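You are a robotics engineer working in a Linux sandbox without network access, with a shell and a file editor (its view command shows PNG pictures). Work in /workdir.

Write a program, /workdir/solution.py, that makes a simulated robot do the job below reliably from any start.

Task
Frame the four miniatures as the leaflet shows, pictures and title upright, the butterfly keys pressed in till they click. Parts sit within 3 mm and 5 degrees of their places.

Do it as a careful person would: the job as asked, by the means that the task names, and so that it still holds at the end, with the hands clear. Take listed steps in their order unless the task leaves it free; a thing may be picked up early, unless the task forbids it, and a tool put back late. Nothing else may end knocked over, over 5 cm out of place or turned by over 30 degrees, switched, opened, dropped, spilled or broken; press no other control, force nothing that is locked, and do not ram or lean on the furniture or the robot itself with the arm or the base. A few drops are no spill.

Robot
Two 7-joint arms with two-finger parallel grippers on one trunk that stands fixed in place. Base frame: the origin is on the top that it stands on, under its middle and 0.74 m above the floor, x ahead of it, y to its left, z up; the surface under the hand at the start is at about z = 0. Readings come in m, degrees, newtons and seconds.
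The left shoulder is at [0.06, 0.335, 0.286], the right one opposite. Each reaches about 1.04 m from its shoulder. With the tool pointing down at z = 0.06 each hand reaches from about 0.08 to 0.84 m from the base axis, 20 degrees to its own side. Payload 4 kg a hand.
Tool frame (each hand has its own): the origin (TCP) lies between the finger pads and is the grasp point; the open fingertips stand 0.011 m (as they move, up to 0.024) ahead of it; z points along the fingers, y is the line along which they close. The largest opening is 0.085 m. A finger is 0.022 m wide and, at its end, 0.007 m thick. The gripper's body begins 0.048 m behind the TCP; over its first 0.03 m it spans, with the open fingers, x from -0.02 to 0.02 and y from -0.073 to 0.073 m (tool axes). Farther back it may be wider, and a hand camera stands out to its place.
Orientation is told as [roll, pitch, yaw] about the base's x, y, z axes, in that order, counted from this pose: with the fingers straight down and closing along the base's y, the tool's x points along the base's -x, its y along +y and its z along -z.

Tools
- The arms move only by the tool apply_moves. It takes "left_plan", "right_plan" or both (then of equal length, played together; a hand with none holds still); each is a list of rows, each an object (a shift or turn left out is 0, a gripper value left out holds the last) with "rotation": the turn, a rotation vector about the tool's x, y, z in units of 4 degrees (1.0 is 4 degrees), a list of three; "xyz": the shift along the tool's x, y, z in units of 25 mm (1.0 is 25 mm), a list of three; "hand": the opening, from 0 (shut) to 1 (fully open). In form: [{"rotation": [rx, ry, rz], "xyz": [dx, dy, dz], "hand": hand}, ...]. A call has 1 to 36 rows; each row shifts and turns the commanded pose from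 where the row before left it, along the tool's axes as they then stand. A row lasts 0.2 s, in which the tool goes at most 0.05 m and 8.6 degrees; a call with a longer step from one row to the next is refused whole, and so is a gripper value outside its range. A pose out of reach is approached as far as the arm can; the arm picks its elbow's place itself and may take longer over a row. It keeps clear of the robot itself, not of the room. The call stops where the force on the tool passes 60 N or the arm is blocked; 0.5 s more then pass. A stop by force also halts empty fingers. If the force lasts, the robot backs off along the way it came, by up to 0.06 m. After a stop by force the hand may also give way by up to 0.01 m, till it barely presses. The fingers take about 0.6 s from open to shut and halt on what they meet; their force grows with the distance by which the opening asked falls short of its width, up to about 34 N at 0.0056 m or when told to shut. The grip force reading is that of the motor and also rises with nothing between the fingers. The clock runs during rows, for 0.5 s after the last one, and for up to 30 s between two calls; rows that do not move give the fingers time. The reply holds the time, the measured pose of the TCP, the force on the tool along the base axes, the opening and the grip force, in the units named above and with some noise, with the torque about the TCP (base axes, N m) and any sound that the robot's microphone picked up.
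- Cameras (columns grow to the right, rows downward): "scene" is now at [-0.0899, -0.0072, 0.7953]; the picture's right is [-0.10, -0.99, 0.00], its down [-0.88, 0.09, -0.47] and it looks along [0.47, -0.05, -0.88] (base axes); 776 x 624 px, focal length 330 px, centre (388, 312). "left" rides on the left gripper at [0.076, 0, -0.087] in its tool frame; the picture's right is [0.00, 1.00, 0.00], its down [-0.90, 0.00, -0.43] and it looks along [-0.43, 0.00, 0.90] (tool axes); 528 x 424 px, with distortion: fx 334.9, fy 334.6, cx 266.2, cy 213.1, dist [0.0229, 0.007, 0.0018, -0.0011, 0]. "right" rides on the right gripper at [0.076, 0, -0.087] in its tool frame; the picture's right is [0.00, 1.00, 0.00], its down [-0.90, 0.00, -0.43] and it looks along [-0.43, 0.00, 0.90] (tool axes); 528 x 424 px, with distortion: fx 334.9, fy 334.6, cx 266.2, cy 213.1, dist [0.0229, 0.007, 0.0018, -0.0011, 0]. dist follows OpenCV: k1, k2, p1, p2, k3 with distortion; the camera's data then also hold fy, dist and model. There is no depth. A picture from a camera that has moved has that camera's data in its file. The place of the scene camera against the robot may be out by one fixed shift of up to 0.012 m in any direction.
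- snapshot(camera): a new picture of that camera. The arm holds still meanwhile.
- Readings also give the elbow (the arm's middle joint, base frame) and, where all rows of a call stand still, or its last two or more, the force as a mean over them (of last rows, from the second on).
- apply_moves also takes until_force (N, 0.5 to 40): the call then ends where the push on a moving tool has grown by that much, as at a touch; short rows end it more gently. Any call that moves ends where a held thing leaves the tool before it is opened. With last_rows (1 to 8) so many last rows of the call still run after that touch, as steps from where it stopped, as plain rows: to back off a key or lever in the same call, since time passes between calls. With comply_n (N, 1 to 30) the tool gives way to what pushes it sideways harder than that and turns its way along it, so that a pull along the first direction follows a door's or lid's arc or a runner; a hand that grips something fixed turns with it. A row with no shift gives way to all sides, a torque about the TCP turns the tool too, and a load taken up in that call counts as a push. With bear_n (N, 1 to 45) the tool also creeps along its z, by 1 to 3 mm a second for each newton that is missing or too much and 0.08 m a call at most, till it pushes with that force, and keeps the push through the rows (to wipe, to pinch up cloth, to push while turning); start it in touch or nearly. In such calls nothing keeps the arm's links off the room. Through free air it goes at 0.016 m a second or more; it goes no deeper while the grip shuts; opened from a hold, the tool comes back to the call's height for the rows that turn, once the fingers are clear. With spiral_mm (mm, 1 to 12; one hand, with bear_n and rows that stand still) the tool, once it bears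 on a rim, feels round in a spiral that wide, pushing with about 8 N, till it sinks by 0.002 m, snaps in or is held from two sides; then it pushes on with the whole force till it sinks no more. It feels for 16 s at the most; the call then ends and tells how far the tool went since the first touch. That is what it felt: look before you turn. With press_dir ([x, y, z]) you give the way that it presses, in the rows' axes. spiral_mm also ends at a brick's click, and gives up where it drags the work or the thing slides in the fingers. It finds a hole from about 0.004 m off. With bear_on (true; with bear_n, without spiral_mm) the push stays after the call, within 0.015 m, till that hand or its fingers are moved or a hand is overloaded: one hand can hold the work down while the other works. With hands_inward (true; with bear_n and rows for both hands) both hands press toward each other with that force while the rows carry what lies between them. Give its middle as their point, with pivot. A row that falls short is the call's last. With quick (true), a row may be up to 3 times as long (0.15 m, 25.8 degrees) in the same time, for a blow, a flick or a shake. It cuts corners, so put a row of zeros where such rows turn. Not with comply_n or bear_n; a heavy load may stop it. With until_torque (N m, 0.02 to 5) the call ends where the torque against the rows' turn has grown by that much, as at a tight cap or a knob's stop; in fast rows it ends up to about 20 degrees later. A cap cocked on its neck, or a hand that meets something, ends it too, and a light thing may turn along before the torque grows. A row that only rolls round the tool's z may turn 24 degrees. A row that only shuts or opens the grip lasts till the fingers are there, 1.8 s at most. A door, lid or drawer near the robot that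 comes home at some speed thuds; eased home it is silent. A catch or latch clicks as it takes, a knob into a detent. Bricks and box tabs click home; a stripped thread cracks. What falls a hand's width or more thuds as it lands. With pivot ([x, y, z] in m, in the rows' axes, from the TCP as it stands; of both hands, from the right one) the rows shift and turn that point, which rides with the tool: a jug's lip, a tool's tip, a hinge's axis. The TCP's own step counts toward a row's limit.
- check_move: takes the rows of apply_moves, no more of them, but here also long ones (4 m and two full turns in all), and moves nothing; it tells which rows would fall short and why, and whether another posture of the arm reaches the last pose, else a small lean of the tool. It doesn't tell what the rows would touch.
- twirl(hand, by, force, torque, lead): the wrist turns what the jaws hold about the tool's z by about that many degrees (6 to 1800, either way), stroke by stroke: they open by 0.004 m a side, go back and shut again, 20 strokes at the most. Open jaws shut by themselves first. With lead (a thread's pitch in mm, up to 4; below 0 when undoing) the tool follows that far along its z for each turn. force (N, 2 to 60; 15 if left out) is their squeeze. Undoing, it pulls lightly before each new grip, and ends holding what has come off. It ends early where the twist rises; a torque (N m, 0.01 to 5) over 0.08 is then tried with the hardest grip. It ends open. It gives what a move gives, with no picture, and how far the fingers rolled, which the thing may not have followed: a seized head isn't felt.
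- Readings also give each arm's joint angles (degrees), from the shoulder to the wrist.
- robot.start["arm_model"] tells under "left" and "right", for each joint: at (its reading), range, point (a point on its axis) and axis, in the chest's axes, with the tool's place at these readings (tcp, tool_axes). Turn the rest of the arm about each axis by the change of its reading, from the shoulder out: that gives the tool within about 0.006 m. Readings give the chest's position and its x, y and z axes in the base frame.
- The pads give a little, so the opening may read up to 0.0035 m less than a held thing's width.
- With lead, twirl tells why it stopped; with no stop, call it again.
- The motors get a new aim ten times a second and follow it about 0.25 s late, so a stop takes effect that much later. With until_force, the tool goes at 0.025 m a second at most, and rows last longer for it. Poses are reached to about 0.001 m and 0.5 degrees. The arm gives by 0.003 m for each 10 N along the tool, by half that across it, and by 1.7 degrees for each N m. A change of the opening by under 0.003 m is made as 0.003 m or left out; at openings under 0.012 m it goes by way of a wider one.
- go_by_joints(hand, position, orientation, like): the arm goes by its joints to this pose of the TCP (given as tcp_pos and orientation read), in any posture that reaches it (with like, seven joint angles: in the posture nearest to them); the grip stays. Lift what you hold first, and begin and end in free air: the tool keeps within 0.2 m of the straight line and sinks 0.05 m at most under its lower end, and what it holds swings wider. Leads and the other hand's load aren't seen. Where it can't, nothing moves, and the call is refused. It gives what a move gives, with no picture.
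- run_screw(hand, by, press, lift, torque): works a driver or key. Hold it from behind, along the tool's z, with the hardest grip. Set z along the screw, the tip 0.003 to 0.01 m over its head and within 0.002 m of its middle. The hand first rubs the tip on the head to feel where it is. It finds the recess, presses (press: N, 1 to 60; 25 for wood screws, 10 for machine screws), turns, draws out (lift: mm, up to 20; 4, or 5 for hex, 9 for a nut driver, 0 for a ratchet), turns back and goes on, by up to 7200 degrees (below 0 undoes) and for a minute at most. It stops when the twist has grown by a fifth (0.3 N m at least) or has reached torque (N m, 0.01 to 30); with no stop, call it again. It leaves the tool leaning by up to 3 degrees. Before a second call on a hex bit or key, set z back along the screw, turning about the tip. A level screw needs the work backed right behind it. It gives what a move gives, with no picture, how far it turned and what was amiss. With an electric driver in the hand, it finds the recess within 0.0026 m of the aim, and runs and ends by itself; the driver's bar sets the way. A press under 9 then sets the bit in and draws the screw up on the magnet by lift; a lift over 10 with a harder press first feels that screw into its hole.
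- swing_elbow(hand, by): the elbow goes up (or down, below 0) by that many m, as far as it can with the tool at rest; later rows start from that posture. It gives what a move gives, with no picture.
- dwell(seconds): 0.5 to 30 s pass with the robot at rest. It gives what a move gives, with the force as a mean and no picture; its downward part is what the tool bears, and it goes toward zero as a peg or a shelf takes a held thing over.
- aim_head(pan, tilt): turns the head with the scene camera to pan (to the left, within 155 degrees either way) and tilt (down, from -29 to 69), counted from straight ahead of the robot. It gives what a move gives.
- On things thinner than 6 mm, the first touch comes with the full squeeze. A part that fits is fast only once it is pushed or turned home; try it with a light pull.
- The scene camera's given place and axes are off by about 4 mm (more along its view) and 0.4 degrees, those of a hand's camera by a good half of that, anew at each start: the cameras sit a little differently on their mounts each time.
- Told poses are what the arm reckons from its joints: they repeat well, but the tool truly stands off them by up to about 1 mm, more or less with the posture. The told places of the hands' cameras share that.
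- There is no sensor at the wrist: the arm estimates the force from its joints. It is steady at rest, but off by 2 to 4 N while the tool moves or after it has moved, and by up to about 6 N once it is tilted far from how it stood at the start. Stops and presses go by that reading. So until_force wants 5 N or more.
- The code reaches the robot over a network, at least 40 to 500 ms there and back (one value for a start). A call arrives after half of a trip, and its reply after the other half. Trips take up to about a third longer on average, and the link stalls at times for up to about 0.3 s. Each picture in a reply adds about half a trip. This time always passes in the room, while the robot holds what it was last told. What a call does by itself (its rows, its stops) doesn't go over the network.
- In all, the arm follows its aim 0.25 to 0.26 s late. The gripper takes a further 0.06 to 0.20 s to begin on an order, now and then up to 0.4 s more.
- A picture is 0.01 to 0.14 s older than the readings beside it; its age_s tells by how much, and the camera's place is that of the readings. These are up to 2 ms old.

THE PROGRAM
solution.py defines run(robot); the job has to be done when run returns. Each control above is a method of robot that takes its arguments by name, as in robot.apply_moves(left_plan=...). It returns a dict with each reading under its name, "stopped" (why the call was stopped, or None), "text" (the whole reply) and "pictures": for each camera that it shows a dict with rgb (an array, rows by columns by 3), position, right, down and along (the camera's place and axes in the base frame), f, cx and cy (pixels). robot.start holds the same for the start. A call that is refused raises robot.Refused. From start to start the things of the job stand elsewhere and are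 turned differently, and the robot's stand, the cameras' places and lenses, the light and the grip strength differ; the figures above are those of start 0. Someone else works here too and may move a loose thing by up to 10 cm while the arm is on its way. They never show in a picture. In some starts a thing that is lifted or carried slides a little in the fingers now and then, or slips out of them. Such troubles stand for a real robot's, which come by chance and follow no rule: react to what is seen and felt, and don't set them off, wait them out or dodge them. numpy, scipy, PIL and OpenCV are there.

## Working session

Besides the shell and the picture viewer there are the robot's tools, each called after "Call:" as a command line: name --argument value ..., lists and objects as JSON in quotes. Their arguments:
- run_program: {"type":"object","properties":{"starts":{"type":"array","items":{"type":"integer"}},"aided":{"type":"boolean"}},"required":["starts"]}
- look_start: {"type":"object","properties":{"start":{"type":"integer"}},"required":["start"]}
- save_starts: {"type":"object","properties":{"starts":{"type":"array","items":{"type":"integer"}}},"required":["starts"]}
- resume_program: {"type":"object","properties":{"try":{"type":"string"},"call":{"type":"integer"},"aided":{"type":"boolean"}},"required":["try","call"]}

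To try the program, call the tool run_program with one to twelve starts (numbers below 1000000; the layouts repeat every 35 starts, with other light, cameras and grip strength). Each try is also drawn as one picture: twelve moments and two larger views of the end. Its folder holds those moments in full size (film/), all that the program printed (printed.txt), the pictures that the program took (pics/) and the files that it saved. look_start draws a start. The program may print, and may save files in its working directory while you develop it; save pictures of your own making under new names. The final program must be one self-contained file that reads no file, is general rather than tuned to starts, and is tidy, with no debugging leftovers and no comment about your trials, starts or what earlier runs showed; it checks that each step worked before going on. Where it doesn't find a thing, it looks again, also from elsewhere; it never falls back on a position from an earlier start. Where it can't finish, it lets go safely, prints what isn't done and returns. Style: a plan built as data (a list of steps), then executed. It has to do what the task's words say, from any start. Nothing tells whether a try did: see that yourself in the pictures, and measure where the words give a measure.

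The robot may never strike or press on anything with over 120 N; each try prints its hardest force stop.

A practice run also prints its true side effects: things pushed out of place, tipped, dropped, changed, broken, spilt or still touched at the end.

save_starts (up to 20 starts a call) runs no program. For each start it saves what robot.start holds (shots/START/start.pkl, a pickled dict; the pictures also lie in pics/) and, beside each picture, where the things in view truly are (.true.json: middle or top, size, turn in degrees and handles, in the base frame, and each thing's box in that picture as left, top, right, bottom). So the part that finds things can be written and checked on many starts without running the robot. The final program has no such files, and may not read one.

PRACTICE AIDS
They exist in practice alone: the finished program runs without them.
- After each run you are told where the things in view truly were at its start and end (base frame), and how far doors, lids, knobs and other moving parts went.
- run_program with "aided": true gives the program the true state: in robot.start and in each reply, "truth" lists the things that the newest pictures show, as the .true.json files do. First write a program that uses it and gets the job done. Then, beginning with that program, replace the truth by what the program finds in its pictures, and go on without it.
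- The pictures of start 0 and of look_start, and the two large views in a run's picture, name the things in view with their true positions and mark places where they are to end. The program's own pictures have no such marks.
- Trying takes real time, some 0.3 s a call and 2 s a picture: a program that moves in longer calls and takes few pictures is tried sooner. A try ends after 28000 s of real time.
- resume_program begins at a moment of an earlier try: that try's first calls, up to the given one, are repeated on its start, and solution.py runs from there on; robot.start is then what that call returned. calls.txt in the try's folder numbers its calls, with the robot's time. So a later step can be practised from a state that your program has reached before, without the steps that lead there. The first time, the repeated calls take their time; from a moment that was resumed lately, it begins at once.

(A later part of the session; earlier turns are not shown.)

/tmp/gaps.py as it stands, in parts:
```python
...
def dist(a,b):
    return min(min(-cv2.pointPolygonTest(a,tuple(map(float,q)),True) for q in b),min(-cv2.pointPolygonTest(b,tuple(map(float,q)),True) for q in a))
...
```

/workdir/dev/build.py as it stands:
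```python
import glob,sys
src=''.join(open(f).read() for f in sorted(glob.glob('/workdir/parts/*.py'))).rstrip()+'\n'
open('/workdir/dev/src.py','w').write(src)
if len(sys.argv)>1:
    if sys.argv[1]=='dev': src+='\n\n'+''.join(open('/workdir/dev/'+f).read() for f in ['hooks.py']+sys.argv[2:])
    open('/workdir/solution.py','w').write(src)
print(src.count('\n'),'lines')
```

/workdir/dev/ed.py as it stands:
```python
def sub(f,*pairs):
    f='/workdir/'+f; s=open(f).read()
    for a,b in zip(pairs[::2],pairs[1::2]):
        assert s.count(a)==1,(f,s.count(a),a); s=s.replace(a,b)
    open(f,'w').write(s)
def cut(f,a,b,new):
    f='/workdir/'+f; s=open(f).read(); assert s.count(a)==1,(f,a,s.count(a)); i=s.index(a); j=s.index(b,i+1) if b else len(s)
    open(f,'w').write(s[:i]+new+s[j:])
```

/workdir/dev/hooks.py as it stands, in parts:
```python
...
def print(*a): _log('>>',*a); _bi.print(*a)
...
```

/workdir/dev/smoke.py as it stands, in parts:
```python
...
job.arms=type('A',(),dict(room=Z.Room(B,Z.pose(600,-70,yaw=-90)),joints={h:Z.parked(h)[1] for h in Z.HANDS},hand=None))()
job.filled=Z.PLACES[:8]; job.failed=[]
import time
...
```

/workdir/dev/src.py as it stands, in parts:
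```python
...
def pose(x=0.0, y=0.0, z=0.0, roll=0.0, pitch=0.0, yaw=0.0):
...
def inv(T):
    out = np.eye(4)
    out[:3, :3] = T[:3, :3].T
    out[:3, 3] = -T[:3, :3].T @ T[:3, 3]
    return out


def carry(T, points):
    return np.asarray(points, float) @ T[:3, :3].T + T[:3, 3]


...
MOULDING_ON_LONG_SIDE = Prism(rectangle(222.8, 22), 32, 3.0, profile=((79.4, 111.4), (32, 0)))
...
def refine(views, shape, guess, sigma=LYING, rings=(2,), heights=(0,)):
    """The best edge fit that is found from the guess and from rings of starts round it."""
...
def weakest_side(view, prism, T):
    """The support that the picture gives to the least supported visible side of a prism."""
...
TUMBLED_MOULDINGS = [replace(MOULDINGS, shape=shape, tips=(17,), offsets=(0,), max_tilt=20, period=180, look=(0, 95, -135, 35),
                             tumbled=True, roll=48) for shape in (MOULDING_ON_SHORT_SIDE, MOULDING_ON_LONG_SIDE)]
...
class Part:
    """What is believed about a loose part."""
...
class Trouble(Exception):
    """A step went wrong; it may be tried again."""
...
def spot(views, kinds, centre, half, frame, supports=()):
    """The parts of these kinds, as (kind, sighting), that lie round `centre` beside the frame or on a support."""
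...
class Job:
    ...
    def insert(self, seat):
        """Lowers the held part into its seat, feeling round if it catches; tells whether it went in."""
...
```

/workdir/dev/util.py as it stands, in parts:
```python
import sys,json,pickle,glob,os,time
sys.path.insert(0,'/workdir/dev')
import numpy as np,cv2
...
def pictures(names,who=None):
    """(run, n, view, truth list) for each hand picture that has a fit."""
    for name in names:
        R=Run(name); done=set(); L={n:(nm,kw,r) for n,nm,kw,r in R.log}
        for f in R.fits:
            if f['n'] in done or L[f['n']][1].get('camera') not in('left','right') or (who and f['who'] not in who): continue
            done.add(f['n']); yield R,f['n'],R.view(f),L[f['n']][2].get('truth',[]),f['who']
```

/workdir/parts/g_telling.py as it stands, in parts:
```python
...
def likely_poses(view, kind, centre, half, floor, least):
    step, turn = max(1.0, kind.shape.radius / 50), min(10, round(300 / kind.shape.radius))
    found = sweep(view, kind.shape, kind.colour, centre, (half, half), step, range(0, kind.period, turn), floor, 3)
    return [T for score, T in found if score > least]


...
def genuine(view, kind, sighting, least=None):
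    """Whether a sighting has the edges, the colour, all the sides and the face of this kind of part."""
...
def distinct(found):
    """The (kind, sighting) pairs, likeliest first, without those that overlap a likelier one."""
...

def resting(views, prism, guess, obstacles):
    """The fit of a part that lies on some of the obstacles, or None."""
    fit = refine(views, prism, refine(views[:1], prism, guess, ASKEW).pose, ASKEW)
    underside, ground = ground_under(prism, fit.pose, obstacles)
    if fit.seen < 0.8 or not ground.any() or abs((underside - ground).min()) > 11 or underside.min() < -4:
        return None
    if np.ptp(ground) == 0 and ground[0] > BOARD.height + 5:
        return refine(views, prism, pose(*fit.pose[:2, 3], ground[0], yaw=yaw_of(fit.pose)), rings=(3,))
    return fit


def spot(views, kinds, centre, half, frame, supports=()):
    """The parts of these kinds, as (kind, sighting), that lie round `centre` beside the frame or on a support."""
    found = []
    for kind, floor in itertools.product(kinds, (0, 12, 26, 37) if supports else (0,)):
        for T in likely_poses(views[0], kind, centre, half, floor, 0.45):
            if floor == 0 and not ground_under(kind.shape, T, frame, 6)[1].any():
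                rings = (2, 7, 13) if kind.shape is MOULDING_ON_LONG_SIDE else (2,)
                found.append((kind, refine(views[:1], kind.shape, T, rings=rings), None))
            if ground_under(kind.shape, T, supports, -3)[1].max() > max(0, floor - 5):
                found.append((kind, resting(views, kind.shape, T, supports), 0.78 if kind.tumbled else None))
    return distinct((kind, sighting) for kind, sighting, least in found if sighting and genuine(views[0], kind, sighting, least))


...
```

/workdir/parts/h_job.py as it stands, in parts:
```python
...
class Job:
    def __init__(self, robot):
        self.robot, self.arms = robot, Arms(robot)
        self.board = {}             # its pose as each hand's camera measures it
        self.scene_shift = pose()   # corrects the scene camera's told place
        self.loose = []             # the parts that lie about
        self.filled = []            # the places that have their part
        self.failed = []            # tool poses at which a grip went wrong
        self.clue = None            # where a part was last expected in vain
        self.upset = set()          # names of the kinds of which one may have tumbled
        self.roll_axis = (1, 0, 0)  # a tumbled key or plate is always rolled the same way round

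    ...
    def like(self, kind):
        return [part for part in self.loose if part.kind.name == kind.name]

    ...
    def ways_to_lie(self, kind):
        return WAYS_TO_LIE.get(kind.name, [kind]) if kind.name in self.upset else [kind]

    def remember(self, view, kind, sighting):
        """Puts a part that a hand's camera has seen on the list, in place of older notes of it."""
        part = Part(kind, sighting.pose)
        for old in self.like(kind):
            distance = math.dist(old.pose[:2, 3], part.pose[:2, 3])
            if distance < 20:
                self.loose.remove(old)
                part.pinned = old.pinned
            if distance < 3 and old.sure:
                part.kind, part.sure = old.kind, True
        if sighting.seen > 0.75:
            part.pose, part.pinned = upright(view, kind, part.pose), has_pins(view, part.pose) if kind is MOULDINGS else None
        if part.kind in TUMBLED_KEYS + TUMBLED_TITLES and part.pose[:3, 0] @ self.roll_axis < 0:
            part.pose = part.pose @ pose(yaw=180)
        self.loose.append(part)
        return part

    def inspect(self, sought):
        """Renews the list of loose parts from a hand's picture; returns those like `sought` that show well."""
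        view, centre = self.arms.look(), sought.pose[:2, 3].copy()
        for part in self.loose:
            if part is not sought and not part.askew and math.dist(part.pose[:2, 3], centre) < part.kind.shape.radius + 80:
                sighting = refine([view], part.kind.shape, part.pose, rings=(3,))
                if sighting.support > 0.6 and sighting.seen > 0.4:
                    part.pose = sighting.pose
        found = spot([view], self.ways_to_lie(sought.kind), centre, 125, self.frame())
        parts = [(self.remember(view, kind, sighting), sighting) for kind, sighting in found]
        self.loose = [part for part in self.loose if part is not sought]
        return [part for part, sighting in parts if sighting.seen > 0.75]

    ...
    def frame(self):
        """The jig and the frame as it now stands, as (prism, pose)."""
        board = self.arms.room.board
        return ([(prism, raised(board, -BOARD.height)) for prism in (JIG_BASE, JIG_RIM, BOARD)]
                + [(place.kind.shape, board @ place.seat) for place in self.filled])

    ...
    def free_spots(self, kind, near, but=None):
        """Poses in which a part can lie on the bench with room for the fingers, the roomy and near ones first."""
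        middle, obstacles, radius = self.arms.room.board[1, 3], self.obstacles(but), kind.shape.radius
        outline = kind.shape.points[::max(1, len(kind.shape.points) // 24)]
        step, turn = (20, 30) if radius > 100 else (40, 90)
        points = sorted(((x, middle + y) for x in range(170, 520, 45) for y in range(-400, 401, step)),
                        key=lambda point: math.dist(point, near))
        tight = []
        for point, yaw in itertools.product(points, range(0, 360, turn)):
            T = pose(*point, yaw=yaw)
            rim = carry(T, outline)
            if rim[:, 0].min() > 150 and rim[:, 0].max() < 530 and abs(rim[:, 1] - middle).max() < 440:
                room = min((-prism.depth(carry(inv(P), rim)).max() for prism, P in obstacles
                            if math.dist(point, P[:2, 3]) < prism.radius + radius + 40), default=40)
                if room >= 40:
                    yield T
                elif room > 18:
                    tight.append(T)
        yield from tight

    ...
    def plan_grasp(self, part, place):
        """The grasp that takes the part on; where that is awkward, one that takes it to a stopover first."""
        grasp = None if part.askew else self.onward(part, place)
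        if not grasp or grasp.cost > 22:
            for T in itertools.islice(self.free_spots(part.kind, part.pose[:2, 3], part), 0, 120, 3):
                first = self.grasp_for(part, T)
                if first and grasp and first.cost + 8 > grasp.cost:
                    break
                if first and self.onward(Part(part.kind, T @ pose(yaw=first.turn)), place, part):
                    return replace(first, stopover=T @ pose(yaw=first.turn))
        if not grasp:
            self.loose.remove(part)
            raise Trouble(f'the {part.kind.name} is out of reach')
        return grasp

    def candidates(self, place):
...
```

```bash
cd /workdir && cat > /tmp/e.py <<'EOF'
import sys; sys.path.insert(0,'/workdir/dev')
from ed import *
sub('parts/g_telling.py','''                rings = (2, 7, 13) if kind.shape is MOULDING_ON_LONG_SIDE else (2,)
                found.append((kind, refine(views[:1], kind.shape, T, rings=rings), None))
''','''                found.append((kind, lying(views[0], kind.shape, T), None))
''')
sub('parts/g_telling.py','''def resting(views, prism, guess, obstacles):''','''def lying(view, prism, guess):
    """The fit of a part that lies on the bench.  One with sloping ends is also sought along its length."""
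    fit = refine([view], prism, guess)
    if prism is not MOULDING_ON_LONG_SIDE or fit.support < 0.5:
        return fit
    return max((refine([view], prism, fit.pose @ pose(x), rings=()) for x in range(-40, 41, 4)), key=lambda s: s.support)


def resting(views, prism, guess, obstacles):''')
EOF
python3 /tmp/e.py && python3 dev/build.py && cat > /tmp/long.py <<'EOF'
import sys; sys.path.insert(0,'/workdir/dev')
from util import *
names=[os.path.basename(d) for d in sorted(glob.glob('/workdir/runs/01[78]_*'))]
out=[]
for name in names:
    cnt=0
    for R,n,v,truth,who in pictures([name],who=('spot',)):
        if name=='018_start46' and n>150 or n>330: continue
        for t in truth:
            if 'mould' in t['name'] and t['tilt']>80 and t['tilt']<100 and t['centre'][2]<0.02:
                c=np.array(t['centre'][:2])*1000
                if math.dist(c,v.pose[:2,3])>230: continue
                res=[]
                for kind in TUMBLED_MOULDINGS:
                    for T in likely_poses(v,kind,c+(9,-7),125,0,0.45):
                        s=lying(v,kind.shape,T); e=carry(inv(s.pose),np.r_[c,0])
                        if abs(e[1])<12 and s.support>0.5: res.append((kind,s,e))
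                g=distinct((k,s) for k,s,e in res if genuine(v,k,s))
                print(name,n,' | '.join('%s%s %.0f s%.2f v%.2f w%.2f'%('*' if any(s is x for _,x in g) else '','L' if k.shape is MOULDING_ON_LONG_SIDE else 'S',e[0],s.support,s.seen,weakest_side(v,k.shape,s.pose)) for k,s,e in res),flush=True)
EOF
timeout 550 python3 /tmp/long.py
```

```text
1649 lines
017_start16 67 *S -1 s0.94 v0.99 w0.90 | L 38 s0.78 v0.86 w0.00
017_start16 71 *S 2 s0.91 v0.94 w0.24 | L -27 s0.81 v0.83 w0.19
017_start16 73 *S -0 s0.93 v0.94 w0.91 | L -25 s0.79 v0.84 w0.21
017_start16 128 S -9 s0.71 v1.00 w0.13 | *L 1 s0.89 v1.00 w0.89
017_start16 132 S -30 s0.84 v0.79 w0.85 | *L 1 s0.89 v0.93 w0.91
017_start16 134 S -21 s0.71 v0.95 w0.31 | *L 1 s0.93 v1.00 w0.93
017_start16 185 *S -1 s0.89 v1.00 w0.90 | L -15 s0.70 v1.00 w0.16
017_start16 189 *S -0 s0.90 v0.93 w0.92 | L -27 s0.80 v0.81 w0.65
017_start16 191 *S -0 s0.91 v0.92 w0.93 | L -23 s0.80 v0.83 w0.47
017_start18 90 S 9 s0.71 v0.99 w0.00 | *L 0 s0.88 v1.00 w0.92
017_start18 94 
017_start18 96 S -31 s0.74 v0.90 w0.43 | *L -0 s0.90 v1.00 w0.92
017_start18 162 *S 0 s0.90 v1.00 w0.90 | S 128 s0.53 v0.67 w0.01 | L 12 s0.70 v1.00 w0.00
017_start18 166 *S -0 s0.91 v0.94 w0.93 | L 31 s0.79 v0.81 w0.24
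017_start18 168 *S 0 s0.89 v0.94 w0.93 | L 49 s0.79 v0.74 w0.40
017_start19 39 *S -0 s0.84 v0.94 w0.82 | L -17 s0.71 v1.00 w0.00
017_start19 43 *S -1 s0.91 v0.94 w0.90 | L -36 s0.77 v0.80 w0.13
017_start19 45 *S -1 s0.91 v0.94 w0.91 | L -34 s0.77 v0.81 w0.20
017_start3 88 S 17 s0.79 v1.00 w0.01 | *L 1 s0.94 v1.00 w0.82
017_start3 95 S -28 s0.81 v0.81 w0.62 | *L 1 s0.91 v0.94 w0.93
017_start3 97 S 2 s0.66 v1.00 w0.06 | *L 0 s0.88 v1.00 w0.91
017_start3 153 *S -0 s0.75 v1.00 w0.53 | L 7 s0.61 v1.00 w0.15
017_start3 159 *S -1 s0.80 v0.91 w0.78 | L 34 s0.65 v0.78 w0.06
017_start3 161 *S -0 s0.90 v1.00 w0.92 | L -34 s0.76 v0.84 w0.25
017_start8 125 *S -0 s0.89 v0.91 w0.92 | L -11 s0.83 v0.88 w0.08
017_start8 130 *S 0 s0.94 v0.93 w0.94 | L 24 s0.81 v0.83 w0.29
017_start8 132 *S -0 s0.93 v0.93 w0.94 | L 28 s0.80 v0.81 w0.44
017_start8 137 *S -0 s0.93 v0.93 w0.93 | L 24 s0.81 v0.83 w0.31
017_start8 142 *S -0 s0.94 v0.94 w0.94 | L 30 s0.82 v0.84 w0.37
017_start8 147 *S -0 s0.95 v0.92 w0.93 | L 27 s0.81 v0.81 w0.33
017_start8 152 *S -0 s0.93 v0.94 w0.94 | L 30 s0.81 v0.80 w0.36
017_start8 157 *S -1 s0.94 v0.93 w0.94 | L 43 s0.82 v0.77 w0.24
017_start8 162 *S -1 s0.93 v0.93 w0.93 | L 23 s0.81 v0.83 w0.34
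017_start8 167 *S -1 s0.93 v0.93 w0.94 | L 25 s0.81 v0.82 w0.33
017_start9 131 S 17 s0.70 v1.00 w0.00 | *L -0 s0.89 v1.00 w0.91
017_start9 135 *S -32 s0.84 v0.81 w0.83 | L -4 s0.75 v0.94 w0.71
017_start9 137 S -32 s0.73 v0.94 w0.72 | *L -0 s0.86 v1.00 w0.53
017_start9 139 S -32 s0.73 v0.95 w0.73 | *L -0 s0.87 v1.00 w0.66
018_start17 108 S 17 s0.71 v0.99 w0.00 | *L 0 s0.91 v1.00 w0.91
018_start17 112 
018_start17 117 S -32 s0.77 v0.91 w0.75 | *L -0 s0.88 v1.00 w0.86
018_start17 119 S 5 s0.70 v1.00 w0.06 | *L 0 s0.89 v1.00 w0.92
018_start17 121 S -28 s0.84 v0.82 w0.62 | *L 0 s0.91 v0.94 w0.91
018_start17 193 *S 0 s0.86 v1.00 w0.86 | L -16 s0.66 v1.00 w0.04
018_start17 197 *S -0 s0.90 v0.93 w0.91 | L -25 s0.78 v0.83 w0.20
018_start17 199 *S 0 s0.94 v0.89 w0.94 | L 42 s0.79 v0.73 w0.14
018_start17 201 *S 0 s0.93 v0.93 w0.93 | L 42 s0.80 v0.76 w0.13
018_start46 65 *S 0 s0.92 v1.00 w0.91 | L -16 s0.72 v1.00 w0.01
018_start46 69 *S 1 s0.94 v0.93 w0.94 | L 24 s0.83 v0.83 w0.51
018_start46 71 *S 0 s0.94 v0.93 w0.93 | L 33 s0.82 v0.80 w0.40
018_start46 138 S -17 s0.69 v1.00 w0.05 | *L 0 s0.86 v1.00 w0.87
018_start46 142 S -32 s0.87 v0.80 w0.84 | *L -1 s0.93 v0.94 w0.96
018_start46 145 S 31 s0.93 v0.67 w0.68 | *L 0 s0.93 v0.80 w0.96
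018_start46 150 
018_start50 195 *S 1 s0.91 v1.00 w0.86 | S 132 s0.71 v0.50 w0.06 | L -16 s0.69 v1.00 w0.06 | L 88 s0.62 v0.70 w0.08
018_start50 199 *S -1 s0.91 v0.93 w0.91 | L -36 s0.80 v0.78 w0.31
018_start50 201 *S -1 s0.92 v0.94 w0.93 | L -26 s0.81 v0.84 w0.33
018_start50 210 *S -0 s0.89 v0.91 w0.90 | L -28 s0.74 v0.80 w0.01
018_start50 214 *S -0 s0.93 v1.00 w0.94 | L -32 s0.79 v0.85 w0.31
018_start8 148 *S 0 s0.91 v0.91 w0.95 | L -13 s0.82 v0.86 w0.06
018_start8 152 *S 0 s0.94 v0.93 w0.94 | L 22 s0.81 v0.84 w0.29
018_start8 154 *S 0 s0.93 v0.93 w0.92 | L 23 s0.80 v0.83 w0.27
018_start9 131 S -9 s0.69 v1.00 w0.00 | *L -0 s0.89 v1.00 w0.80
018_start9 148 S 32 s0.73 v1.00 w0.01 | *L 0 s0.85 v1.00 w0.87
018_start9 150 S -25 s0.76 v0.82 w0.38 | *L -1 s0.82 v0.93 w0.77
018_start9 152 S 1 s0.66 v1.00 w0.00 | *L -1 s0.82 v1.00 w0.35
```

```bash
cd /workdir && cat > /tmp/e.py <<'EOF'
import sys; sys.path.insert(0,'/workdir/dev')
from ed import *
f='parts/h_job.py'
sub(f,'''        self.filled = []            # the places that have their part
''','''        self.struck_off = []        # parts taken off that list; nothing is laid down where they were
        self.filled = []            # the places that have their part
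''','''        part = Part(kind, sighting.pose)
        for old in self.like(kind):
''','''        part = Part(kind, sighting.pose)
        self.struck_off = [old for old in self.struck_off if math.dist(old.pose[:2, 3], part.pose[:2, 3]) > 40]
        for old in self.like(kind):
''','''        found = spot([view], self.ways_to_lie(sought.kind), centre, 125, self.frame())
''','''        self.struck_off.append(sought)
        found = spot([view], self.ways_to_lie(sought.kind), centre, 125, self.frame())
''','''        middle, obstacles, radius = self.arms.room.board[1, 3], self.obstacles(but), kind.shape.radius
''','''        middle, radius = self.arms.room.board[1, 3], kind.shape.radius
        obstacles = self.obstacles(but) + [(part.kind.shape, part.pose) for part in self.struck_off]
''','''            self.loose.remove(part)
            raise Trouble(f'the {part.kind.name} is out of reach')
''','''            self.loose.remove(part)
            self.struck_off.append(part)
            raise Trouble(f'the {part.kind.name} is out of reach')
''')
EOF
python3 /tmp/e.py && sed -i 's/job.filled=Z.PLACES\[:8\]; job.failed=\[\]/job.filled=Z.PLACES[:8]; job.failed=[]; job.struck_off=[]/' dev/smoke.py && sed -i 's/s.n>520/s.n>600/' dev/hooks.py && python3 dev/build.py dev && python3 dev/smoke.py | grep -v " top$" | head -8
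```

```text
1710 lines
158 {'held_pose', 'right_face', 'lying', 'resting'}
     fit held moulding [298.33, -58.6, 61.39, 0.19, -0.16, -90.01] d [2.68, -0.07, -1.59, -0.01, -0.06, -0.11] sup 0.78 seen 0.58
butterfly key 13 left cost 21 [ 176. -150.    5.   70.    0.  -90.] 0.3s
butterfly key 13 left cost 18 [440. 216.   5.  70.   0.   0.] 0.0s
butterfly key 12.4 left cost 16 [ 164. -270.    6.   70.    0.   90.] 0.5s
butterfly key 12.4 left cost 18 [440. 216.   6.  70.   0.   0.] 0.0s
butterfly key 22 left cost 16 [ 160. -270.    6.   70.    0.   90.] 0.4s
butterfly key 22 left cost 18 [440. 220.   6.  70.   0.   0.] 0.0s
```

Call:
run_program --starts '[70,71,72,73,74,75,76,77,78,79,80,81]' --aided true

```text
start 70: the program ran to its end; ended at 544 s after 260 calls; force stops 0; side effects: none; picture: runs/019_start70/film.png
truly, at the start (base frame, m): green miniature painting middle [0.5, 0.204, 0.006], turned 154.0 degrees; yellow miniature painting middle [0.542, -0.34, 0.006], turned -61.0 degrees; red miniature painting middle [0.27, -0.239, 0.006], turned -54.0 degrees; blue miniature painting middle [0.451, 0.112, 0.006], turned -3.0 degrees; pinned moulding middle [0.285, -0.487, 0.016], turned -1.0 degrees; moulding middle [0.298, 0.22, 0.011], turned -19.0 degrees; moulding middle [0.435, -0.419, 0.011], turned -3.0 degrees; moulding middle [0.243, 0.35, 0.011], turned 165.0 degrees; title plate middle [0.431, -0.284, 0.005], turned 77.0 degrees; butterfly key middle [0.158, -0.1, 0.007], turned 141.0 degrees; butterfly key middle [0.516, 0.008, 0.007], turned -53.0 degrees; butterfly key middle [0.091, 0.067, 0.007], turned 67.0 degrees; butterfly key middle [0.234, 0.103, 0.007], turned 133.0 degrees; frame back middle [0.345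, -0.07, 0.015], turned -90.0 degrees; leaflet middle [0.672, -0.054, 0.133], turned -90.0 degrees; shut pencil case middle [0.365, 0.485, 0.017], turned -82.0 degrees
truly, at the end (base frame, m): green miniature painting middle [0.381, -0.034, 0.021], turned -90.0 degrees; yellow miniature painting middle [0.382, -0.105, 0.021], turned -90.0 degrees; red miniature painting middle [0.309, -0.034, 0.021], turned -90.0 degrees; blue miniature painting middle [0.309, -0.105, 0.021], turned -90.0 degrees; pinned moulding middle [0.249, -0.069, 0.031], turned -90.0 degrees; moulding middle [0.345, -0.166, 0.026], turned 0.0 degrees; moulding middle [0.441, -0.07, 0.026], turned 90.0 degrees; moulding middle [0.346, 0.027, 0.026], turned 180.0 degrees; title plate middle [0.25, -0.069, 0.042], turned -91.0 degrees; butterfly key middle [0.249, -0.165, 0.034], turned 89.0 degrees; butterfly key middle [0.25, 0.027, 0.034], turned 0.0 degrees; butterfly key middle [0.441, -0.166, 0.034], turned 0.0 degrees; butterfly key middle [0.442, 0.026, 0.034], turned 90.0 degrees; sketchbook middle [0.355, -0.625, 0.009], turned -95.0 degrees; shut pencil case middle [0.365, 0.485, 0.017], turned -82.0 degrees
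The miniatures are framed.
calls 260 sim 544.2 real 1082

start 71: the program ran to its end; ended at 795 s after 328 calls; force stops 0; side effects: none; picture: runs/019_start71/film.png
truly, at the start (base frame, m): green miniature painting middle [0.361, 0.132, 0.006], turned -83.0 degrees; yellow miniature painting middle [0.288, -0.281, 0.006], turned 32.0 degrees; red miniature painting middle [0.521, -0.171, 0.006], turned 84.0 degrees; blue miniature painting middle [0.474, 0.191, 0.006], turned 142.0 degrees; pinned moulding middle [0.293, -0.457, 0.016], turned 4.0 degrees; moulding middle [0.305, 0.239, 0.011], turned 1.0 degrees; moulding middle [0.313, -0.383, 0.011], turned 3.0 degrees; moulding middle [0.454, 0.313, 0.011], turned 2.0 degrees; title plate middle [0.424, -0.291, 0.005], turned 120.0 degrees; butterfly key middle [0.449, 0.259, 0.007], turned 3.0 degrees; butterfly key middle [0.089, 0.036, 0.007], turned 45.0 degrees; butterfly key middle [0.288, 0.148, 0.007], turned 137.0 degrees; butterfly key middle [0.528, 0.066, 0.007], turned -156.0 degrees; leaflet middle [0.669, -0.07, 0.133], turned -90.0 degrees; frame back middle [0.345, -0.07, 0.015], turned -90.0 degrees; shut pencil case middle [0.365, 0.485, 0.017], turned -82.0 degrees
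truly, at the end (base frame, m): green miniature painting middle [0.381, -0.034, 0.021], turned -90.0 degrees; yellow miniature painting middle [0.381, -0.106, 0.021], turned -90.0 degrees; red miniature painting middle [0.309, -0.034, 0.021], turned -90.0 degrees; blue miniature painting middle [0.309, -0.106, 0.021], turned -90.0 degrees; pinned moulding middle [0.249, -0.07, 0.031], turned -90.0 degrees; moulding middle [0.345, -0.166, 0.026], turned 0.0 degrees; moulding middle [0.441, -0.069, 0.026], turned 90.0 degrees; moulding middle [0.345, 0.026, 0.026], turned -180.0 degrees; title plate middle [0.248, -0.07, 0.042], turned -90.0 degrees; butterfly key middle [0.441, -0.165, 0.034], turned 0.0 degrees; butterfly key middle [0.249, -0.166, 0.034], turned 89.0 degrees; butterfly key middle [0.44, 0.027, 0.034], turned 89.0 degrees; butterfly key middle [0.249, 0.026, 0.034], turned -180.0 degrees; sketchbook middle [0.355, -0.625, 0.009], turned -95.0 degrees; shut pencil case middle [0.365, 0.485, 0.017], turned -82.0 degrees
fit the blue miniature: the blue miniature slipped out of the fingers
fit the right moulding: the moulding slipped out of the fingers
fit the top left key: the butterfly key slipped out of the fingers
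The miniatures are framed.
calls 328 sim 794.6 real 1468

start 72: the program ran to its end; ended at 669 s after 305 calls; force stops 0; side effects: none; picture: runs/019_start72/film.png
truly, at the start (base frame, m): green miniature painting middle [0.266, 0.119, 0.006], turned 2.0 degrees; yellow miniature painting middle [0.242, -0.285, 0.006], turned 41.0 degrees; red miniature painting middle [0.68, -0.372, 0.006], turned -46.0 degrees; blue miniature painting middle [0.379, 0.136, 0.006], turned -85.0 degrees; pinned moulding middle [0.334, -0.491, 0.016], turned -6.0 degrees; moulding middle [0.319, 0.241, 0.011], turned -2.0 degrees; moulding middle [0.308, -0.377, 0.011], turned 4.0 degrees; moulding middle [0.282, 0.329, 0.011], turned 11.0 degrees; title plate middle [0.422, -0.281, 0.005], turned 114.0 degrees; butterfly key middle [0.075, 0.154, 0.007], turned 63.0 degrees; butterfly key middle [0.197, 0.065, 0.007], turned -2.0 degrees; butterfly key middle [0.168, 0.124, 0.007], turned 22.0 degrees; butterfly key middle [0.523, 0.15, 0.007], turned -139.0 degrees; frame back middle [0.345, -0.07, 0.015], turned -90.0 degrees; leaflet middle [0.666, -0.064, 0.133], turned -90.0 degrees; shut pencil case middle [0.365, 0.485, 0.017], turned -82.0 degrees
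truly, at the end (base frame, m): green miniature painting middle [0.381, -0.033, 0.021], turned -90.0 degrees; yellow miniature painting middle [0.38, -0.105, 0.021], turned -90.0 degrees; red miniature painting middle [0.308, -0.033, 0.021], turned -90.0 degrees; blue miniature painting middle [0.308, -0.106, 0.021], turned -90.0 degrees; pinned moulding middle [0.248, -0.069, 0.031], turned -90.0 degrees; moulding middle [0.345, 0.027, 0.026], turned 180.0 degrees; moulding middle [0.44, -0.069, 0.026], turned 90.0 degrees; moulding middle [0.344, -0.165, 0.026], turned 0.0 degrees; title plate middle [0.248, -0.069, 0.042], turned -90.0 degrees; butterfly key middle [0.441, 0.027, 0.034], turned 90.0 degrees; butterfly key middle [0.249, 0.027, 0.034], turned 0.0 degrees; butterfly key middle [0.44, -0.165, 0.034], turned 0.0 degrees; butterfly key middle [0.248, -0.165, 0.034], turned -90.0 degrees; sketchbook middle [0.355, -0.625, 0.009], turned -95.0 degrees; shut pencil case middle [0.365, 0.485, 0.017], turned -82.0 degrees
fit the red miniature: there is no free way for the arm
fit the red miniature: the red miniature slipped out of the fingers
fit the right moulding: the moulding slipped out of the fingers
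The miniatures are framed.
calls 305 sim 668.8 real 1318

start 73: the program ran to its end; ended at 856 s after 405 calls; force stops 0; side effects: none; picture: runs/019_start73/film.png
truly, at the start (base frame, m): green miniature painting middle [0.51, 0.181, 0.006], turned 91.0 degrees; yellow miniature painting middle [0.239, -0.057, 0.006], turned -90.0 degrees; red miniature painting middle [0.468, -0.046, 0.006], turned 1.0 degrees; blue miniature painting middle [0.434, 0.356, 0.006], turned -151.0 degrees; pinned moulding middle [0.243, -0.275, 0.016], turned 3.0 degrees; moulding middle [0.208, 0.458, 0.011], turned 41.0 degrees; moulding middle [0.402, -0.182, 0.011], turned 6.0 degrees; moulding middle [0.516, 0.343, 0.011], turned -95.0 degrees; title plate middle [0.611, -0.21, 0.005], turned 1.0 degrees; butterfly key middle [0.1, 0.215, 0.007], turned 139.0 degrees; butterfly key middle [0.095, 0.132, 0.007], turned -159.0 degrees; butterfly key middle [0.354, 0.479, 0.007], turned 39.0 degrees; butterfly key middle [0.438, 0.537, 0.007], turned 157.0 degrees; shut pencil case middle [0.365, 0.685, 0.017], turned -82.0 degrees; frame back middle [0.345, 0.13, 0.015], turned -90.0 degrees; brush tin middle [0.688, 0.717, 0.101], turned -90.0 degrees
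truly, at the end (base frame, m): green miniature painting middle [0.387, 0.16, 0.025], turned -74.0 degrees; yellow miniature painting middle [0.381, 0.094, 0.021], turned -90.0 degrees; red miniature painting middle [0.309, 0.165, 0.021], turned -90.0 degrees; blue miniature painting middle [0.31, 0.093, 0.021], turned -90.0 degrees; pinned moulding middle [0.249, 0.129, 0.031], turned -90.0 degrees; moulding middle [0.441, 0.129, 0.026], turned 90.0 degrees; moulding middle [0.345, 0.033, 0.026], turned 0.0 degrees; moulding middle [0.345, 0.225, 0.026], turned 180.0 degrees; title plate middle [0.249, 0.129, 0.042], turned -90.0 degrees; butterfly key middle [0.249, 0.033, 0.034], turned 90.0 degrees; shut pencil case middle [0.365, 0.685, 0.017], turned -82.0 degrees; sketchbook middle [0.355, -0.765, 0.009], turned -85.0 degrees
fit the green miniature: the green miniature slipped out of the fingers
fit the red miniature: the red miniature slipped out of the fingers
fit the red miniature: the red miniature slipped out of the fingers
fit the bottom right key: the butterfly key slipped out of the fingers
fit the title plate: the title plate slipped out of the fingers
fit the title plate: the title plate slipped out of the fingers
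look over the frame: not seen in place: green miniature
look over the frame: not seen in place: green miniature
Not done: look over the frame
calls 405 sim 856.0 real 1692

start 74: the program ran to its end; ended at 669 s after 328 calls; force stops 0; side effects: none; picture: runs/019_start74/film.png
truly, at the start (base frame, m): green miniature painting middle [0.356, 0.108, 0.006], turned -82.0 degrees; yellow miniature painting middle [0.352, -0.426, 0.006], turned 49.0 degrees; red miniature painting middle [0.514, -0.095, 0.006], turned 120.0 degrees; blue miniature painting middle [0.518, 0.042, 0.006], turned 74.0 degrees; pinned moulding middle [0.57, -0.42, 0.016], turned -120.0 degrees; moulding middle [0.279, 0.222, 0.011], turned 4.0 degrees; moulding middle [0.331, -0.338, 0.011], turned 6.0 degrees; moulding middle [0.34, 0.309, 0.011], turned -5.0 degrees; title plate middle [0.168, -0.231, 0.005], turned 144.0 degrees; butterfly key middle [0.205, 0.079, 0.007], turned 89.0 degrees; butterfly key middle [0.44, 0.162, 0.007], turned 162.0 degrees; butterfly key middle [0.549, 0.225, 0.007], turned -152.0 degrees; butterfly key middle [0.452, 0.383, 0.007], turned -32.0 degrees; frame back middle [0.345, -0.07, 0.015], turned -90.0 degrees; leaflet middle [0.669, -0.07, 0.133], turned -90.0 degrees; shut pencil case middle [0.365, 0.485, 0.017], turned -82.0 degrees
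truly, at the end (base frame, m): green miniature painting middle [0.381, -0.035, 0.021], turned -90.0 degrees; yellow miniature painting middle [0.381, -0.106, 0.021], turned -90.0 degrees; red miniature painting middle [0.309, -0.035, 0.021], turned -90.0 degrees; blue miniature painting middle [0.309, -0.107, 0.021], turned -90.0 degrees; pinned moulding middle [0.249, -0.071, 0.031], turned -90.0 degrees; moulding middle [0.345, -0.166, 0.026], turned 0.0 degrees; moulding middle [0.441, -0.07, 0.026], turned 90.0 degrees; moulding middle [0.344, 0.026, 0.026], turned -180.0 degrees; title plate middle [0.249, -0.07, 0.042], turned -90.0 degrees; butterfly key middle [0.441, 0.026, 0.034], turned 90.0 degrees; butterfly key middle [0.441, -0.166, 0.034], turned -180.0 degrees; butterfly key middle [0.248, 0.025, 0.034], turned -180.0 degrees; butterfly key middle [0.249, -0.167, 0.034], turned -90.0 degrees; sketchbook middle [0.355, -0.625, 0.009], turned -95.0 degrees; shut pencil case middle [0.365, 0.485, 0.017], turned -82.0 degrees
fit the pinned moulding: the moulding slipped out of the fingers
fit the right moulding: the moulding slipped out of the fingers
fit the left moulding: the moulding slipped out of the fingers
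The miniatures are framed.
calls 328 sim 668.9 real 1263

start 75: the program ran to its end; ended at 552 s after 265 calls; force stops 0; side effects: none; picture: runs/019_start75/film.png
truly, at the start (base frame, m): green miniature painting middle [0.058, 0.121, 0.006], turned 69.0 degrees; yellow miniature painting middle [0.247, -0.314, 0.006], turned -44.0 degrees; red miniature painting middle [0.475, -0.347, 0.006], turned 119.0 degrees; blue miniature painting middle [0.528, 0.198, 0.006], turned 103.0 degrees; pinned moulding middle [0.282, -0.478, 0.016], turned -12.0 degrees; moulding middle [0.281, 0.099, 0.011], turned 7.0 degrees; moulding middle [0.288, -0.389, 0.011], turned 1.0 degrees; moulding middle [0.323, 0.259, 0.011], turned 167.0 degrees; title plate middle [0.416, -0.251, 0.005], turned 159.0 degrees; butterfly key middle [0.295, 0.338, 0.007], turned 113.0 degrees; butterfly key middle [0.14, 0.183, 0.007], turned 31.0 degrees; butterfly key middle [0.507, -0.024, 0.007], turned 166.0 degrees; butterfly key middle [0.395, 0.159, 0.007], turned 79.0 degrees; leaflet middle [0.667, -0.073, 0.133], turned -90.0 degrees; frame back middle [0.345, -0.07, 0.015], turned -90.0 degrees; shut pencil case middle [0.365, 0.485, 0.017], turned -82.0 degrees
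truly, at the end (base frame, m): green miniature painting middle [0.382, -0.035, 0.021], turned -90.0 degrees; yellow miniature painting middle [0.382, -0.106, 0.021], turned -90.0 degrees; red miniature painting middle [0.31, -0.034, 0.021], turned -90.0 degrees; blue miniature painting middle [0.31, -0.107, 0.021], turned -90.0 degrees; pinned moulding middle [0.25, -0.071, 0.031], turned -90.0 degrees; moulding middle [0.346, -0.166, 0.026], turned 0.0 degrees; moulding middle [0.442, -0.07, 0.026], turned 90.0 degrees; moulding middle [0.346, 0.025, 0.026], turned -180.0 degrees; title plate middle [0.25, -0.071, 0.042], turned -90.0 degrees; butterfly key middle [0.442, 0.026, 0.034], turned 90.0 degrees; butterfly key middle [0.25, 0.025, 0.034], turned 0.0 degrees; butterfly key middle [0.442, -0.166, 0.034], turned -180.0 degrees; butterfly key middle [0.25, -0.167, 0.034], turned 90.0 degrees; sketchbook middle [0.355, -0.625, 0.009], turned -95.0 degrees; shut pencil case middle [0.365, 0.485, 0.017], turned -82.0 degrees
The miniatures are framed.
calls 265 sim 551.5 real 1009

start 76: the program ran to its end; ended at 528 s after 269 calls; force stops 0; side effects: none; picture: runs/019_start76/film.png
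truly, at the start (base frame, m): green miniature painting middle [0.399, 0.173, 0.006], turned -104.0 degrees; yellow miniature painting middle [0.212, -0.305, 0.006], turned -50.0 degrees; red miniature painting middle [0.444, -0.281, 0.006], turned -125.0 degrees; blue miniature painting middle [0.509, 0.117, 0.006], turned -153.0 degrees; pinned moulding middle [0.266, -0.475, 0.016], turned -7.0 degrees; moulding middle [0.365, 0.251, 0.011], turned 1.0 degrees; moulding middle [0.353, -0.399, 0.011], turned -3.0 degrees; moulding middle [0.238, 0.173, 0.011], turned -1.0 degrees; title plate middle [0.614, -0.375, 0.005], turned 144.0 degrees; butterfly key middle [0.159, 0.076, 0.007], turned 49.0 degrees; butterfly key middle [0.198, 0.021, 0.007], turned 12.0 degrees; butterfly key middle [0.149, -0.04, 0.007], turned 69.0 degrees; butterfly key middle [0.096, 0.175, 0.007], turned -167.0 degrees; frame back middle [0.345, -0.07, 0.015], turned -90.0 degrees; leaflet middle [0.665, -0.082, 0.133], turned -90.0 degrees; shut pencil case middle [0.365, 0.485, 0.017], turned -82.0 degrees
truly, at the end (base frame, m): green miniature painting middle [0.38, -0.035, 0.021], turned -90.0 degrees; yellow miniature painting middle [0.381, -0.107, 0.021], turned -91.0 degrees; red miniature painting middle [0.309, -0.034, 0.021], turned -90.0 degrees; blue miniature painting middle [0.308, -0.106, 0.021], turned -90.0 degrees; pinned moulding middle [0.249, -0.07, 0.031], turned -90.0 degrees; moulding middle [0.441, -0.071, 0.026], turned 90.0 degrees; moulding middle [0.345, 0.025, 0.026], turned 180.0 degrees; moulding middle [0.344, -0.166, 0.026], turned 0.0 degrees; title plate middle [0.249, -0.07, 0.042], turned -90.0 degrees; butterfly key middle [0.44,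 -0.167, 0.034], turned 0.0 degrees; butterfly key middle [0.249, 0.026, 0.034], turned 0.0 degrees; butterfly key middle [0.248, -0.166, 0.034], turned 90.0 degrees; butterfly key middle [0.441, 0.025, 0.034], turned 89.0 degrees; sketchbook middle [0.355, -0.625, 0.009], turned -95.0 degrees; shut pencil case middle [0.365, 0.485, 0.017], turned -82.0 degrees
fit the green miniature: the green miniature slipped out of the fingers
The miniatures are framed.
calls 269 sim 527.9 real 989

start 77: the program ran to its end; ended at 613 s after 290 calls; force stops 0; side effects: none; picture: runs/019_start77/film.png
truly, at the start (base frame, m): green miniature painting middle [0.517, 0.147, 0.006], turned 39.0 degrees; yellow miniature painting middle [0.433, -0.35, 0.006], turned 92.0 degrees; red miniature painting middle [0.215, -0.237, 0.006], turned 82.0 degrees; blue miniature painting middle [0.131, 0.105, 0.006], turned 110.0 degrees; pinned moulding middle [0.526, -0.315, 0.016], turned -94.0 degrees; moulding middle [0.236, 0.216, 0.011], turned -14.0 degrees; moulding middle [0.265, -0.396, 0.011], turned 4.0 degrees; moulding middle [0.338, 0.31, 0.011], turned 1.0 degrees; title plate middle [0.369, -0.282, 0.005], turned 75.0 degrees; butterfly key middle [0.25, 0.074, 0.007], turned 179.0 degrees; butterfly key middle [0.349, 0.117, 0.007], turned -11.0 degrees; butterfly key middle [0.12, 0.004, 0.007], turned -119.0 degrees; butterfly key middle [0.345, 0.4, 0.007], turned 176.0 degrees; leaflet middle [0.669, -0.07, 0.133], turned -90.0 degrees; shut pencil case middle [0.365, 0.485, 0.017], turned -82.0 degrees; frame back middle [0.345, -0.07, 0.015], turned -90.0 degrees
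truly, at the end (base frame, m): green miniature painting middle [0.38, -0.034, 0.021], turned -90.0 degrees; yellow miniature painting middle [0.382, -0.106, 0.021], turned -90.0 degrees; red miniature painting middle [0.309, -0.034, 0.021], turned -90.0 degrees; blue miniature painting middle [0.309, -0.106, 0.021], turned -90.0 degrees; pinned moulding middle [0.249, -0.07, 0.031], turned -90.0 degrees; moulding middle [0.346, -0.166, 0.026], turned 0.0 degrees; moulding middle [0.441, -0.07, 0.026], turned 90.0 degrees; moulding middle [0.345, 0.026, 0.026], turned -180.0 degrees; title plate middle [0.249, -0.07, 0.042], turned -90.0 degrees; butterfly key middle [0.441, 0.026, 0.034], turned -90.0 degrees; butterfly key middle [0.249, 0.026, 0.034], turned -1.0 degrees; butterfly key middle [0.442, -0.166, 0.034], turned -179.0 degrees; butterfly key middle [0.25, -0.166, 0.034], turned 90.0 degrees; sketchbook middle [0.355, -0.625, 0.009], turned -95.0 degrees; shut pencil case middle [0.365, 0.485, 0.017], turned -82.0 degrees
fit the top right key: the butterfly key slipped out of the fingers
The miniatures are framed.
calls 290 sim 613.2 real 1143

start 78: the program ran to its end; ended at 520 s after 267 calls; force stops 0; side effects: none; picture: runs/019_start78/film.png
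truly, at the start (base frame, m): green miniature painting middle [0.325, 0.11, 0.006], turned 139.0 degrees; yellow miniature painting middle [0.298, -0.363, 0.006], turned 43.0 degrees; red miniature painting middle [0.446, -0.361, 0.006], turned -47.0 degrees; blue miniature painting middle [0.177, 0.118, 0.006], turned 66.0 degrees; pinned moulding middle [0.358, -0.461, 0.016], turned 0.0 degrees; moulding middle [0.366, 0.201, 0.011], turned -2.0 degrees; moulding middle [0.188, -0.223, 0.011], turned 0.0 degrees; moulding middle [0.427, 0.278, 0.011], turned 5.0 degrees; title plate middle [0.393, -0.238, 0.005], turned 5.0 degrees; butterfly key middle [0.152, 0.034, 0.007], turned 112.0 degrees; butterfly key middle [0.396, 0.119, 0.007], turned -156.0 degrees; butterfly key middle [0.192, -0.109, 0.007], turned -127.0 degrees; butterfly key middle [0.386, 0.386, 0.007], turned -68.0 degrees; leaflet middle [0.64, -0.13, 0.133], turned -84.0 degrees; frame back middle [0.345, -0.07, 0.015], turned -90.0 degrees; shut pencil case middle [0.365, 0.485, 0.017], turned -82.0 degrees
truly, at the end (base frame, m): green miniature painting middle [0.38, -0.034, 0.021], turned -90.0 degrees; yellow miniature painting middle [0.38, -0.106, 0.021], turned -90.0 degrees; red miniature painting middle [0.308, -0.034, 0.021], turned -90.0 degrees; blue miniature painting middle [0.308, -0.106, 0.021], turned -90.0 degrees; pinned moulding middle [0.248, -0.069, 0.031], turned -90.0 degrees; moulding middle [0.44, -0.07, 0.026], turned 90.0 degrees; moulding middle [0.344, -0.165, 0.026], turned 0.0 degrees; moulding middle [0.344, 0.027, 0.026], turned 180.0 degrees; title plate middle [0.249, -0.069, 0.042], turned -90.0 degrees; butterfly key middle [0.44, -0.165,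 0.034], turned 180.0 degrees; butterfly key middle [0.248, 0.027, 0.034], turned 180.0 degrees; butterfly key middle [0.249, -0.165, 0.034], turned -90.0 degrees; butterfly key middle [0.44, 0.026, 0.034], turned -90.0 degrees; sketchbook middle [0.355, -0.625, 0.009], turned -95.0 degrees; shut pencil case middle [0.365, 0.485, 0.017], turned -82.0 degrees
The miniatures are framed.
calls 267 sim 519.9 real 974

start 79: the program ran to its end; ended at 652 s after 300 calls; force stops 0; side effects: none; picture: runs/019_start79/film.png
truly, at the start (base frame, m): green miniature painting middle [0.567, 0.258, 0.006], turned -37.0 degrees; yellow miniature painting middle [0.388, -0.245, 0.006], turned 91.0 degrees; red miniature painting middle [0.276, -0.254, 0.006], turned 60.0 degrees; blue miniature painting middle [0.418, 0.344, 0.006], turned 104.0 degrees; pinned moulding middle [0.296, -0.458, 0.016], turned -174.0 degrees; moulding middle [0.124, 0.152, 0.011], turned 174.0 degrees; moulding middle [0.268, -0.369, 0.011], turned 2.0 degrees; moulding middle [0.306, 0.246, 0.011], turned 10.0 degrees; title plate middle [0.468, -0.405, 0.005], turned 66.0 degrees; butterfly key middle [0.287, 0.104, 0.007], turned -69.0 degrees; butterfly key middle [0.496, -0.101, 0.007], turned 12.0 degrees; butterfly key middle [0.169, -0.013, 0.007], turned -38.0 degrees; butterfly key middle [0.143, 0.253, 0.007], turned -136.0 degrees; leaflet middle [0.65, -0.067, 0.133], turned -96.0 degrees; frame back middle [0.345, -0.07, 0.015], turned -90.0 degrees; shut pencil case middle [0.365, 0.485, 0.017], turned -82.0 degrees
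truly, at the end (base frame, m): green miniature painting middle [0.381, -0.034, 0.021], turned -90.0 degrees; yellow miniature painting middle [0.381, -0.106, 0.021], turned -90.0 degrees; red miniature painting middle [0.308, -0.035, 0.021], turned -90.0 degrees; blue miniature painting middle [0.308, -0.106, 0.021], turned -90.0 degrees; pinned moulding middle [0.249, -0.07, 0.031], turned -90.0 degrees; moulding middle [0.345, 0.026, 0.026], turned -180.0 degrees; moulding middle [0.441, -0.07, 0.026], turned 90.0 degrees; moulding middle [0.345, -0.166, 0.026], turned 0.0 degrees; title plate middle [0.248, -0.07, 0.042], turned -90.0 degrees; butterfly key middle [0.441, 0.026, 0.034], turned -90.0 degrees; butterfly key middle [0.249, 0.026, 0.034], turned 0.0 degrees; butterfly key middle [0.249, -0.166, 0.034], turned -90.0 degrees; sketchbook middle [0.355, -0.625, 0.009], turned -95.0 degrees; shut pencil case middle [0.365, 0.485, 0.017], turned -82.0 degrees
fit the yellow miniature: the yellow miniature slipped out of the fingers
fit the red miniature: the red miniature is no longer where it was
The miniatures are framed.
calls 300 sim 652.3 real 1191

start 80: the program ran to its end; ended at 1056 s after 600 calls; force stops 0; side effects: none; picture: runs/019_start80/film.png
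truly, at the start (base frame, m): green miniature painting middle [0.514, -0.031, 0.006], turned 33.0 degrees; yellow miniature painting middle [0.256, -0.254, 0.006], turned 12.0 degrees; red miniature painting middle [0.553, -0.411, 0.006], turned 77.0 degrees; blue miniature painting middle [0.464, 0.12, 0.006], turned -172.0 degrees; pinned moulding middle [0.242, -0.456, 0.016], turned -172.0 degrees; moulding middle [0.223, 0.17, 0.011], turned -9.0 degrees; moulding middle [0.335, -0.39, 0.011], turned 0.0 degrees; moulding middle [0.34, 0.293, 0.011], turned -1.0 degrees; title plate middle [0.455, -0.274, 0.005], turned -85.0 degrees; butterfly key middle [0.427, 0.24, 0.007], turned -95.0 degrees; butterfly key middle [0.386, 0.091, 0.007], turned -127.0 degrees; butterfly key middle [0.284, 0.369, 0.007], turned 155.0 degrees; butterfly key middle [0.159, 0.25, 0.007], turned 143.0 degrees; leaflet middle [0.668, -0.07, 0.133], turned -91.0 degrees; frame back middle [0.345, -0.07, 0.015], turned -90.0 degrees; brush tin middle [0.688, 0.517, 0.101], turned -90.0 degrees
truly, at the end (base frame, m): green miniature painting middle [0.514, -0.031, 0.006], turned 33.0 degrees; yellow miniature painting middle [0.256, -0.254, 0.006], turned 12.0 degrees; red miniature painting middle [0.553, -0.411, 0.006], turned 77.0 degrees; blue miniature painting middle [0.464, 0.12, 0.006], turned -172.0 degrees; pinned moulding middle [0.242, -0.456, 0.016], turned -172.0 degrees; moulding middle [0.223, 0.17, 0.011], turned -9.0 degrees; moulding middle [0.335, -0.39, 0.011], turned 0.0 degrees; moulding middle [0.34, 0.293, 0.011], turned -1.0 degrees; title plate middle [0.455, -0.274, 0.005], turned -85.0 degrees; butterfly key middle [0.427, 0.24, 0.007], turned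 -95.0 degrees; butterfly key middle [0.386, 0.091, 0.007], turned -127.0 degrees; butterfly key middle [0.284, 0.369, 0.007], turned 155.0 degrees; butterfly key middle [0.159, 0.25, 0.007], turned 143.0 degrees; sketchbook middle [0.355, -0.625, 0.009], turned -95.0 degrees; shut pencil case middle [0.365, 0.485, 0.017], turned -82.0 degrees
fit the green miniature: no green miniature is to be found
fit the green miniature: no green miniature is to be found
fit the green miniature: no green miniature is to be found
CRASH RuntimeError('too many calls') [(1610, 'stand_clear'), (928, 'park'), (885, 'travel'), (1670, 'call')]
calls 602 sim 1055.9 real 1689

start 81: the program ran to its end; ended at 663 s after 272 calls; force stops 0; side effects: none; picture: runs/019_start81/film.png
truly, at the start (base frame, m): green miniature painting middle [0.194, -0.092, 0.006], turned 174.0 degrees; yellow miniature painting middle [0.501, -0.469, 0.006], turned 79.0 degrees; red miniature painting middle [0.408, -0.569, 0.006], turned 149.0 degrees; blue miniature painting middle [0.479, -0.031, 0.006], turned -161.0 degrees; pinned moulding middle [0.191, -0.674, 0.016], turned -176.0 degrees; moulding middle [0.223, 0.037, 0.011], turned 177.0 degrees; moulding middle [0.21, -0.45, 0.011], turned -180.0 degrees; moulding middle [0.132, 0.147, 0.011], turned 25.0 degrees; title plate middle [0.466, -0.682, 0.005], turned 165.0 degrees; butterfly key middle [0.317, -0.114, 0.007], turned -16.0 degrees; butterfly key middle [0.404, 0.082, 0.007], turned 57.0 degrees; butterfly key middle [0.162, -0.018, 0.007], turned 5.0 degrees; butterfly key middle [0.359, -0.049, 0.007], turned 166.0 degrees; frame back middle [0.345, -0.27, 0.015], turned -90.0 degrees; leaflet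 middle [0.657, -0.243, 0.133], turned -89.0 degrees; sketchbook middle [0.355, -0.825, 0.009], turned -95.0 degrees
truly, at the end (base frame, m): green miniature painting middle [0.381, -0.235, 0.021], turned -90.0 degrees; yellow miniature painting middle [0.381, -0.306, 0.021], turned -90.0 degrees; red miniature painting middle [0.309, -0.234, 0.021], turned -90.0 degrees; blue miniature painting middle [0.31, -0.307, 0.021], turned -90.0 degrees; pinned moulding middle [0.249, -0.27, 0.031], turned -90.0 degrees; moulding middle [0.441, -0.27, 0.026], turned 90.0 degrees; moulding middle [0.345, -0.174, 0.026], turned -180.0 degrees; moulding middle [0.346, -0.367, 0.026], turned 0.0 degrees; title plate middle [0.25, -0.27, 0.042], turned -90.0 degrees; butterfly key middle [0.442, -0.366, 0.034], turned 0.0 degrees; butterfly key middle [0.25, -0.366, 0.034], turned -90.0 degrees; butterfly key middle [0.249, -0.175, 0.034], turned 0.0 degrees; butterfly key middle [0.441, -0.174, 0.034], turned 90.0 degrees; sketchbook middle [0.355, -0.825, 0.009], turned -95.0 degrees
The miniatures are framed.
calls 272 sim 662.5 real 1221
```

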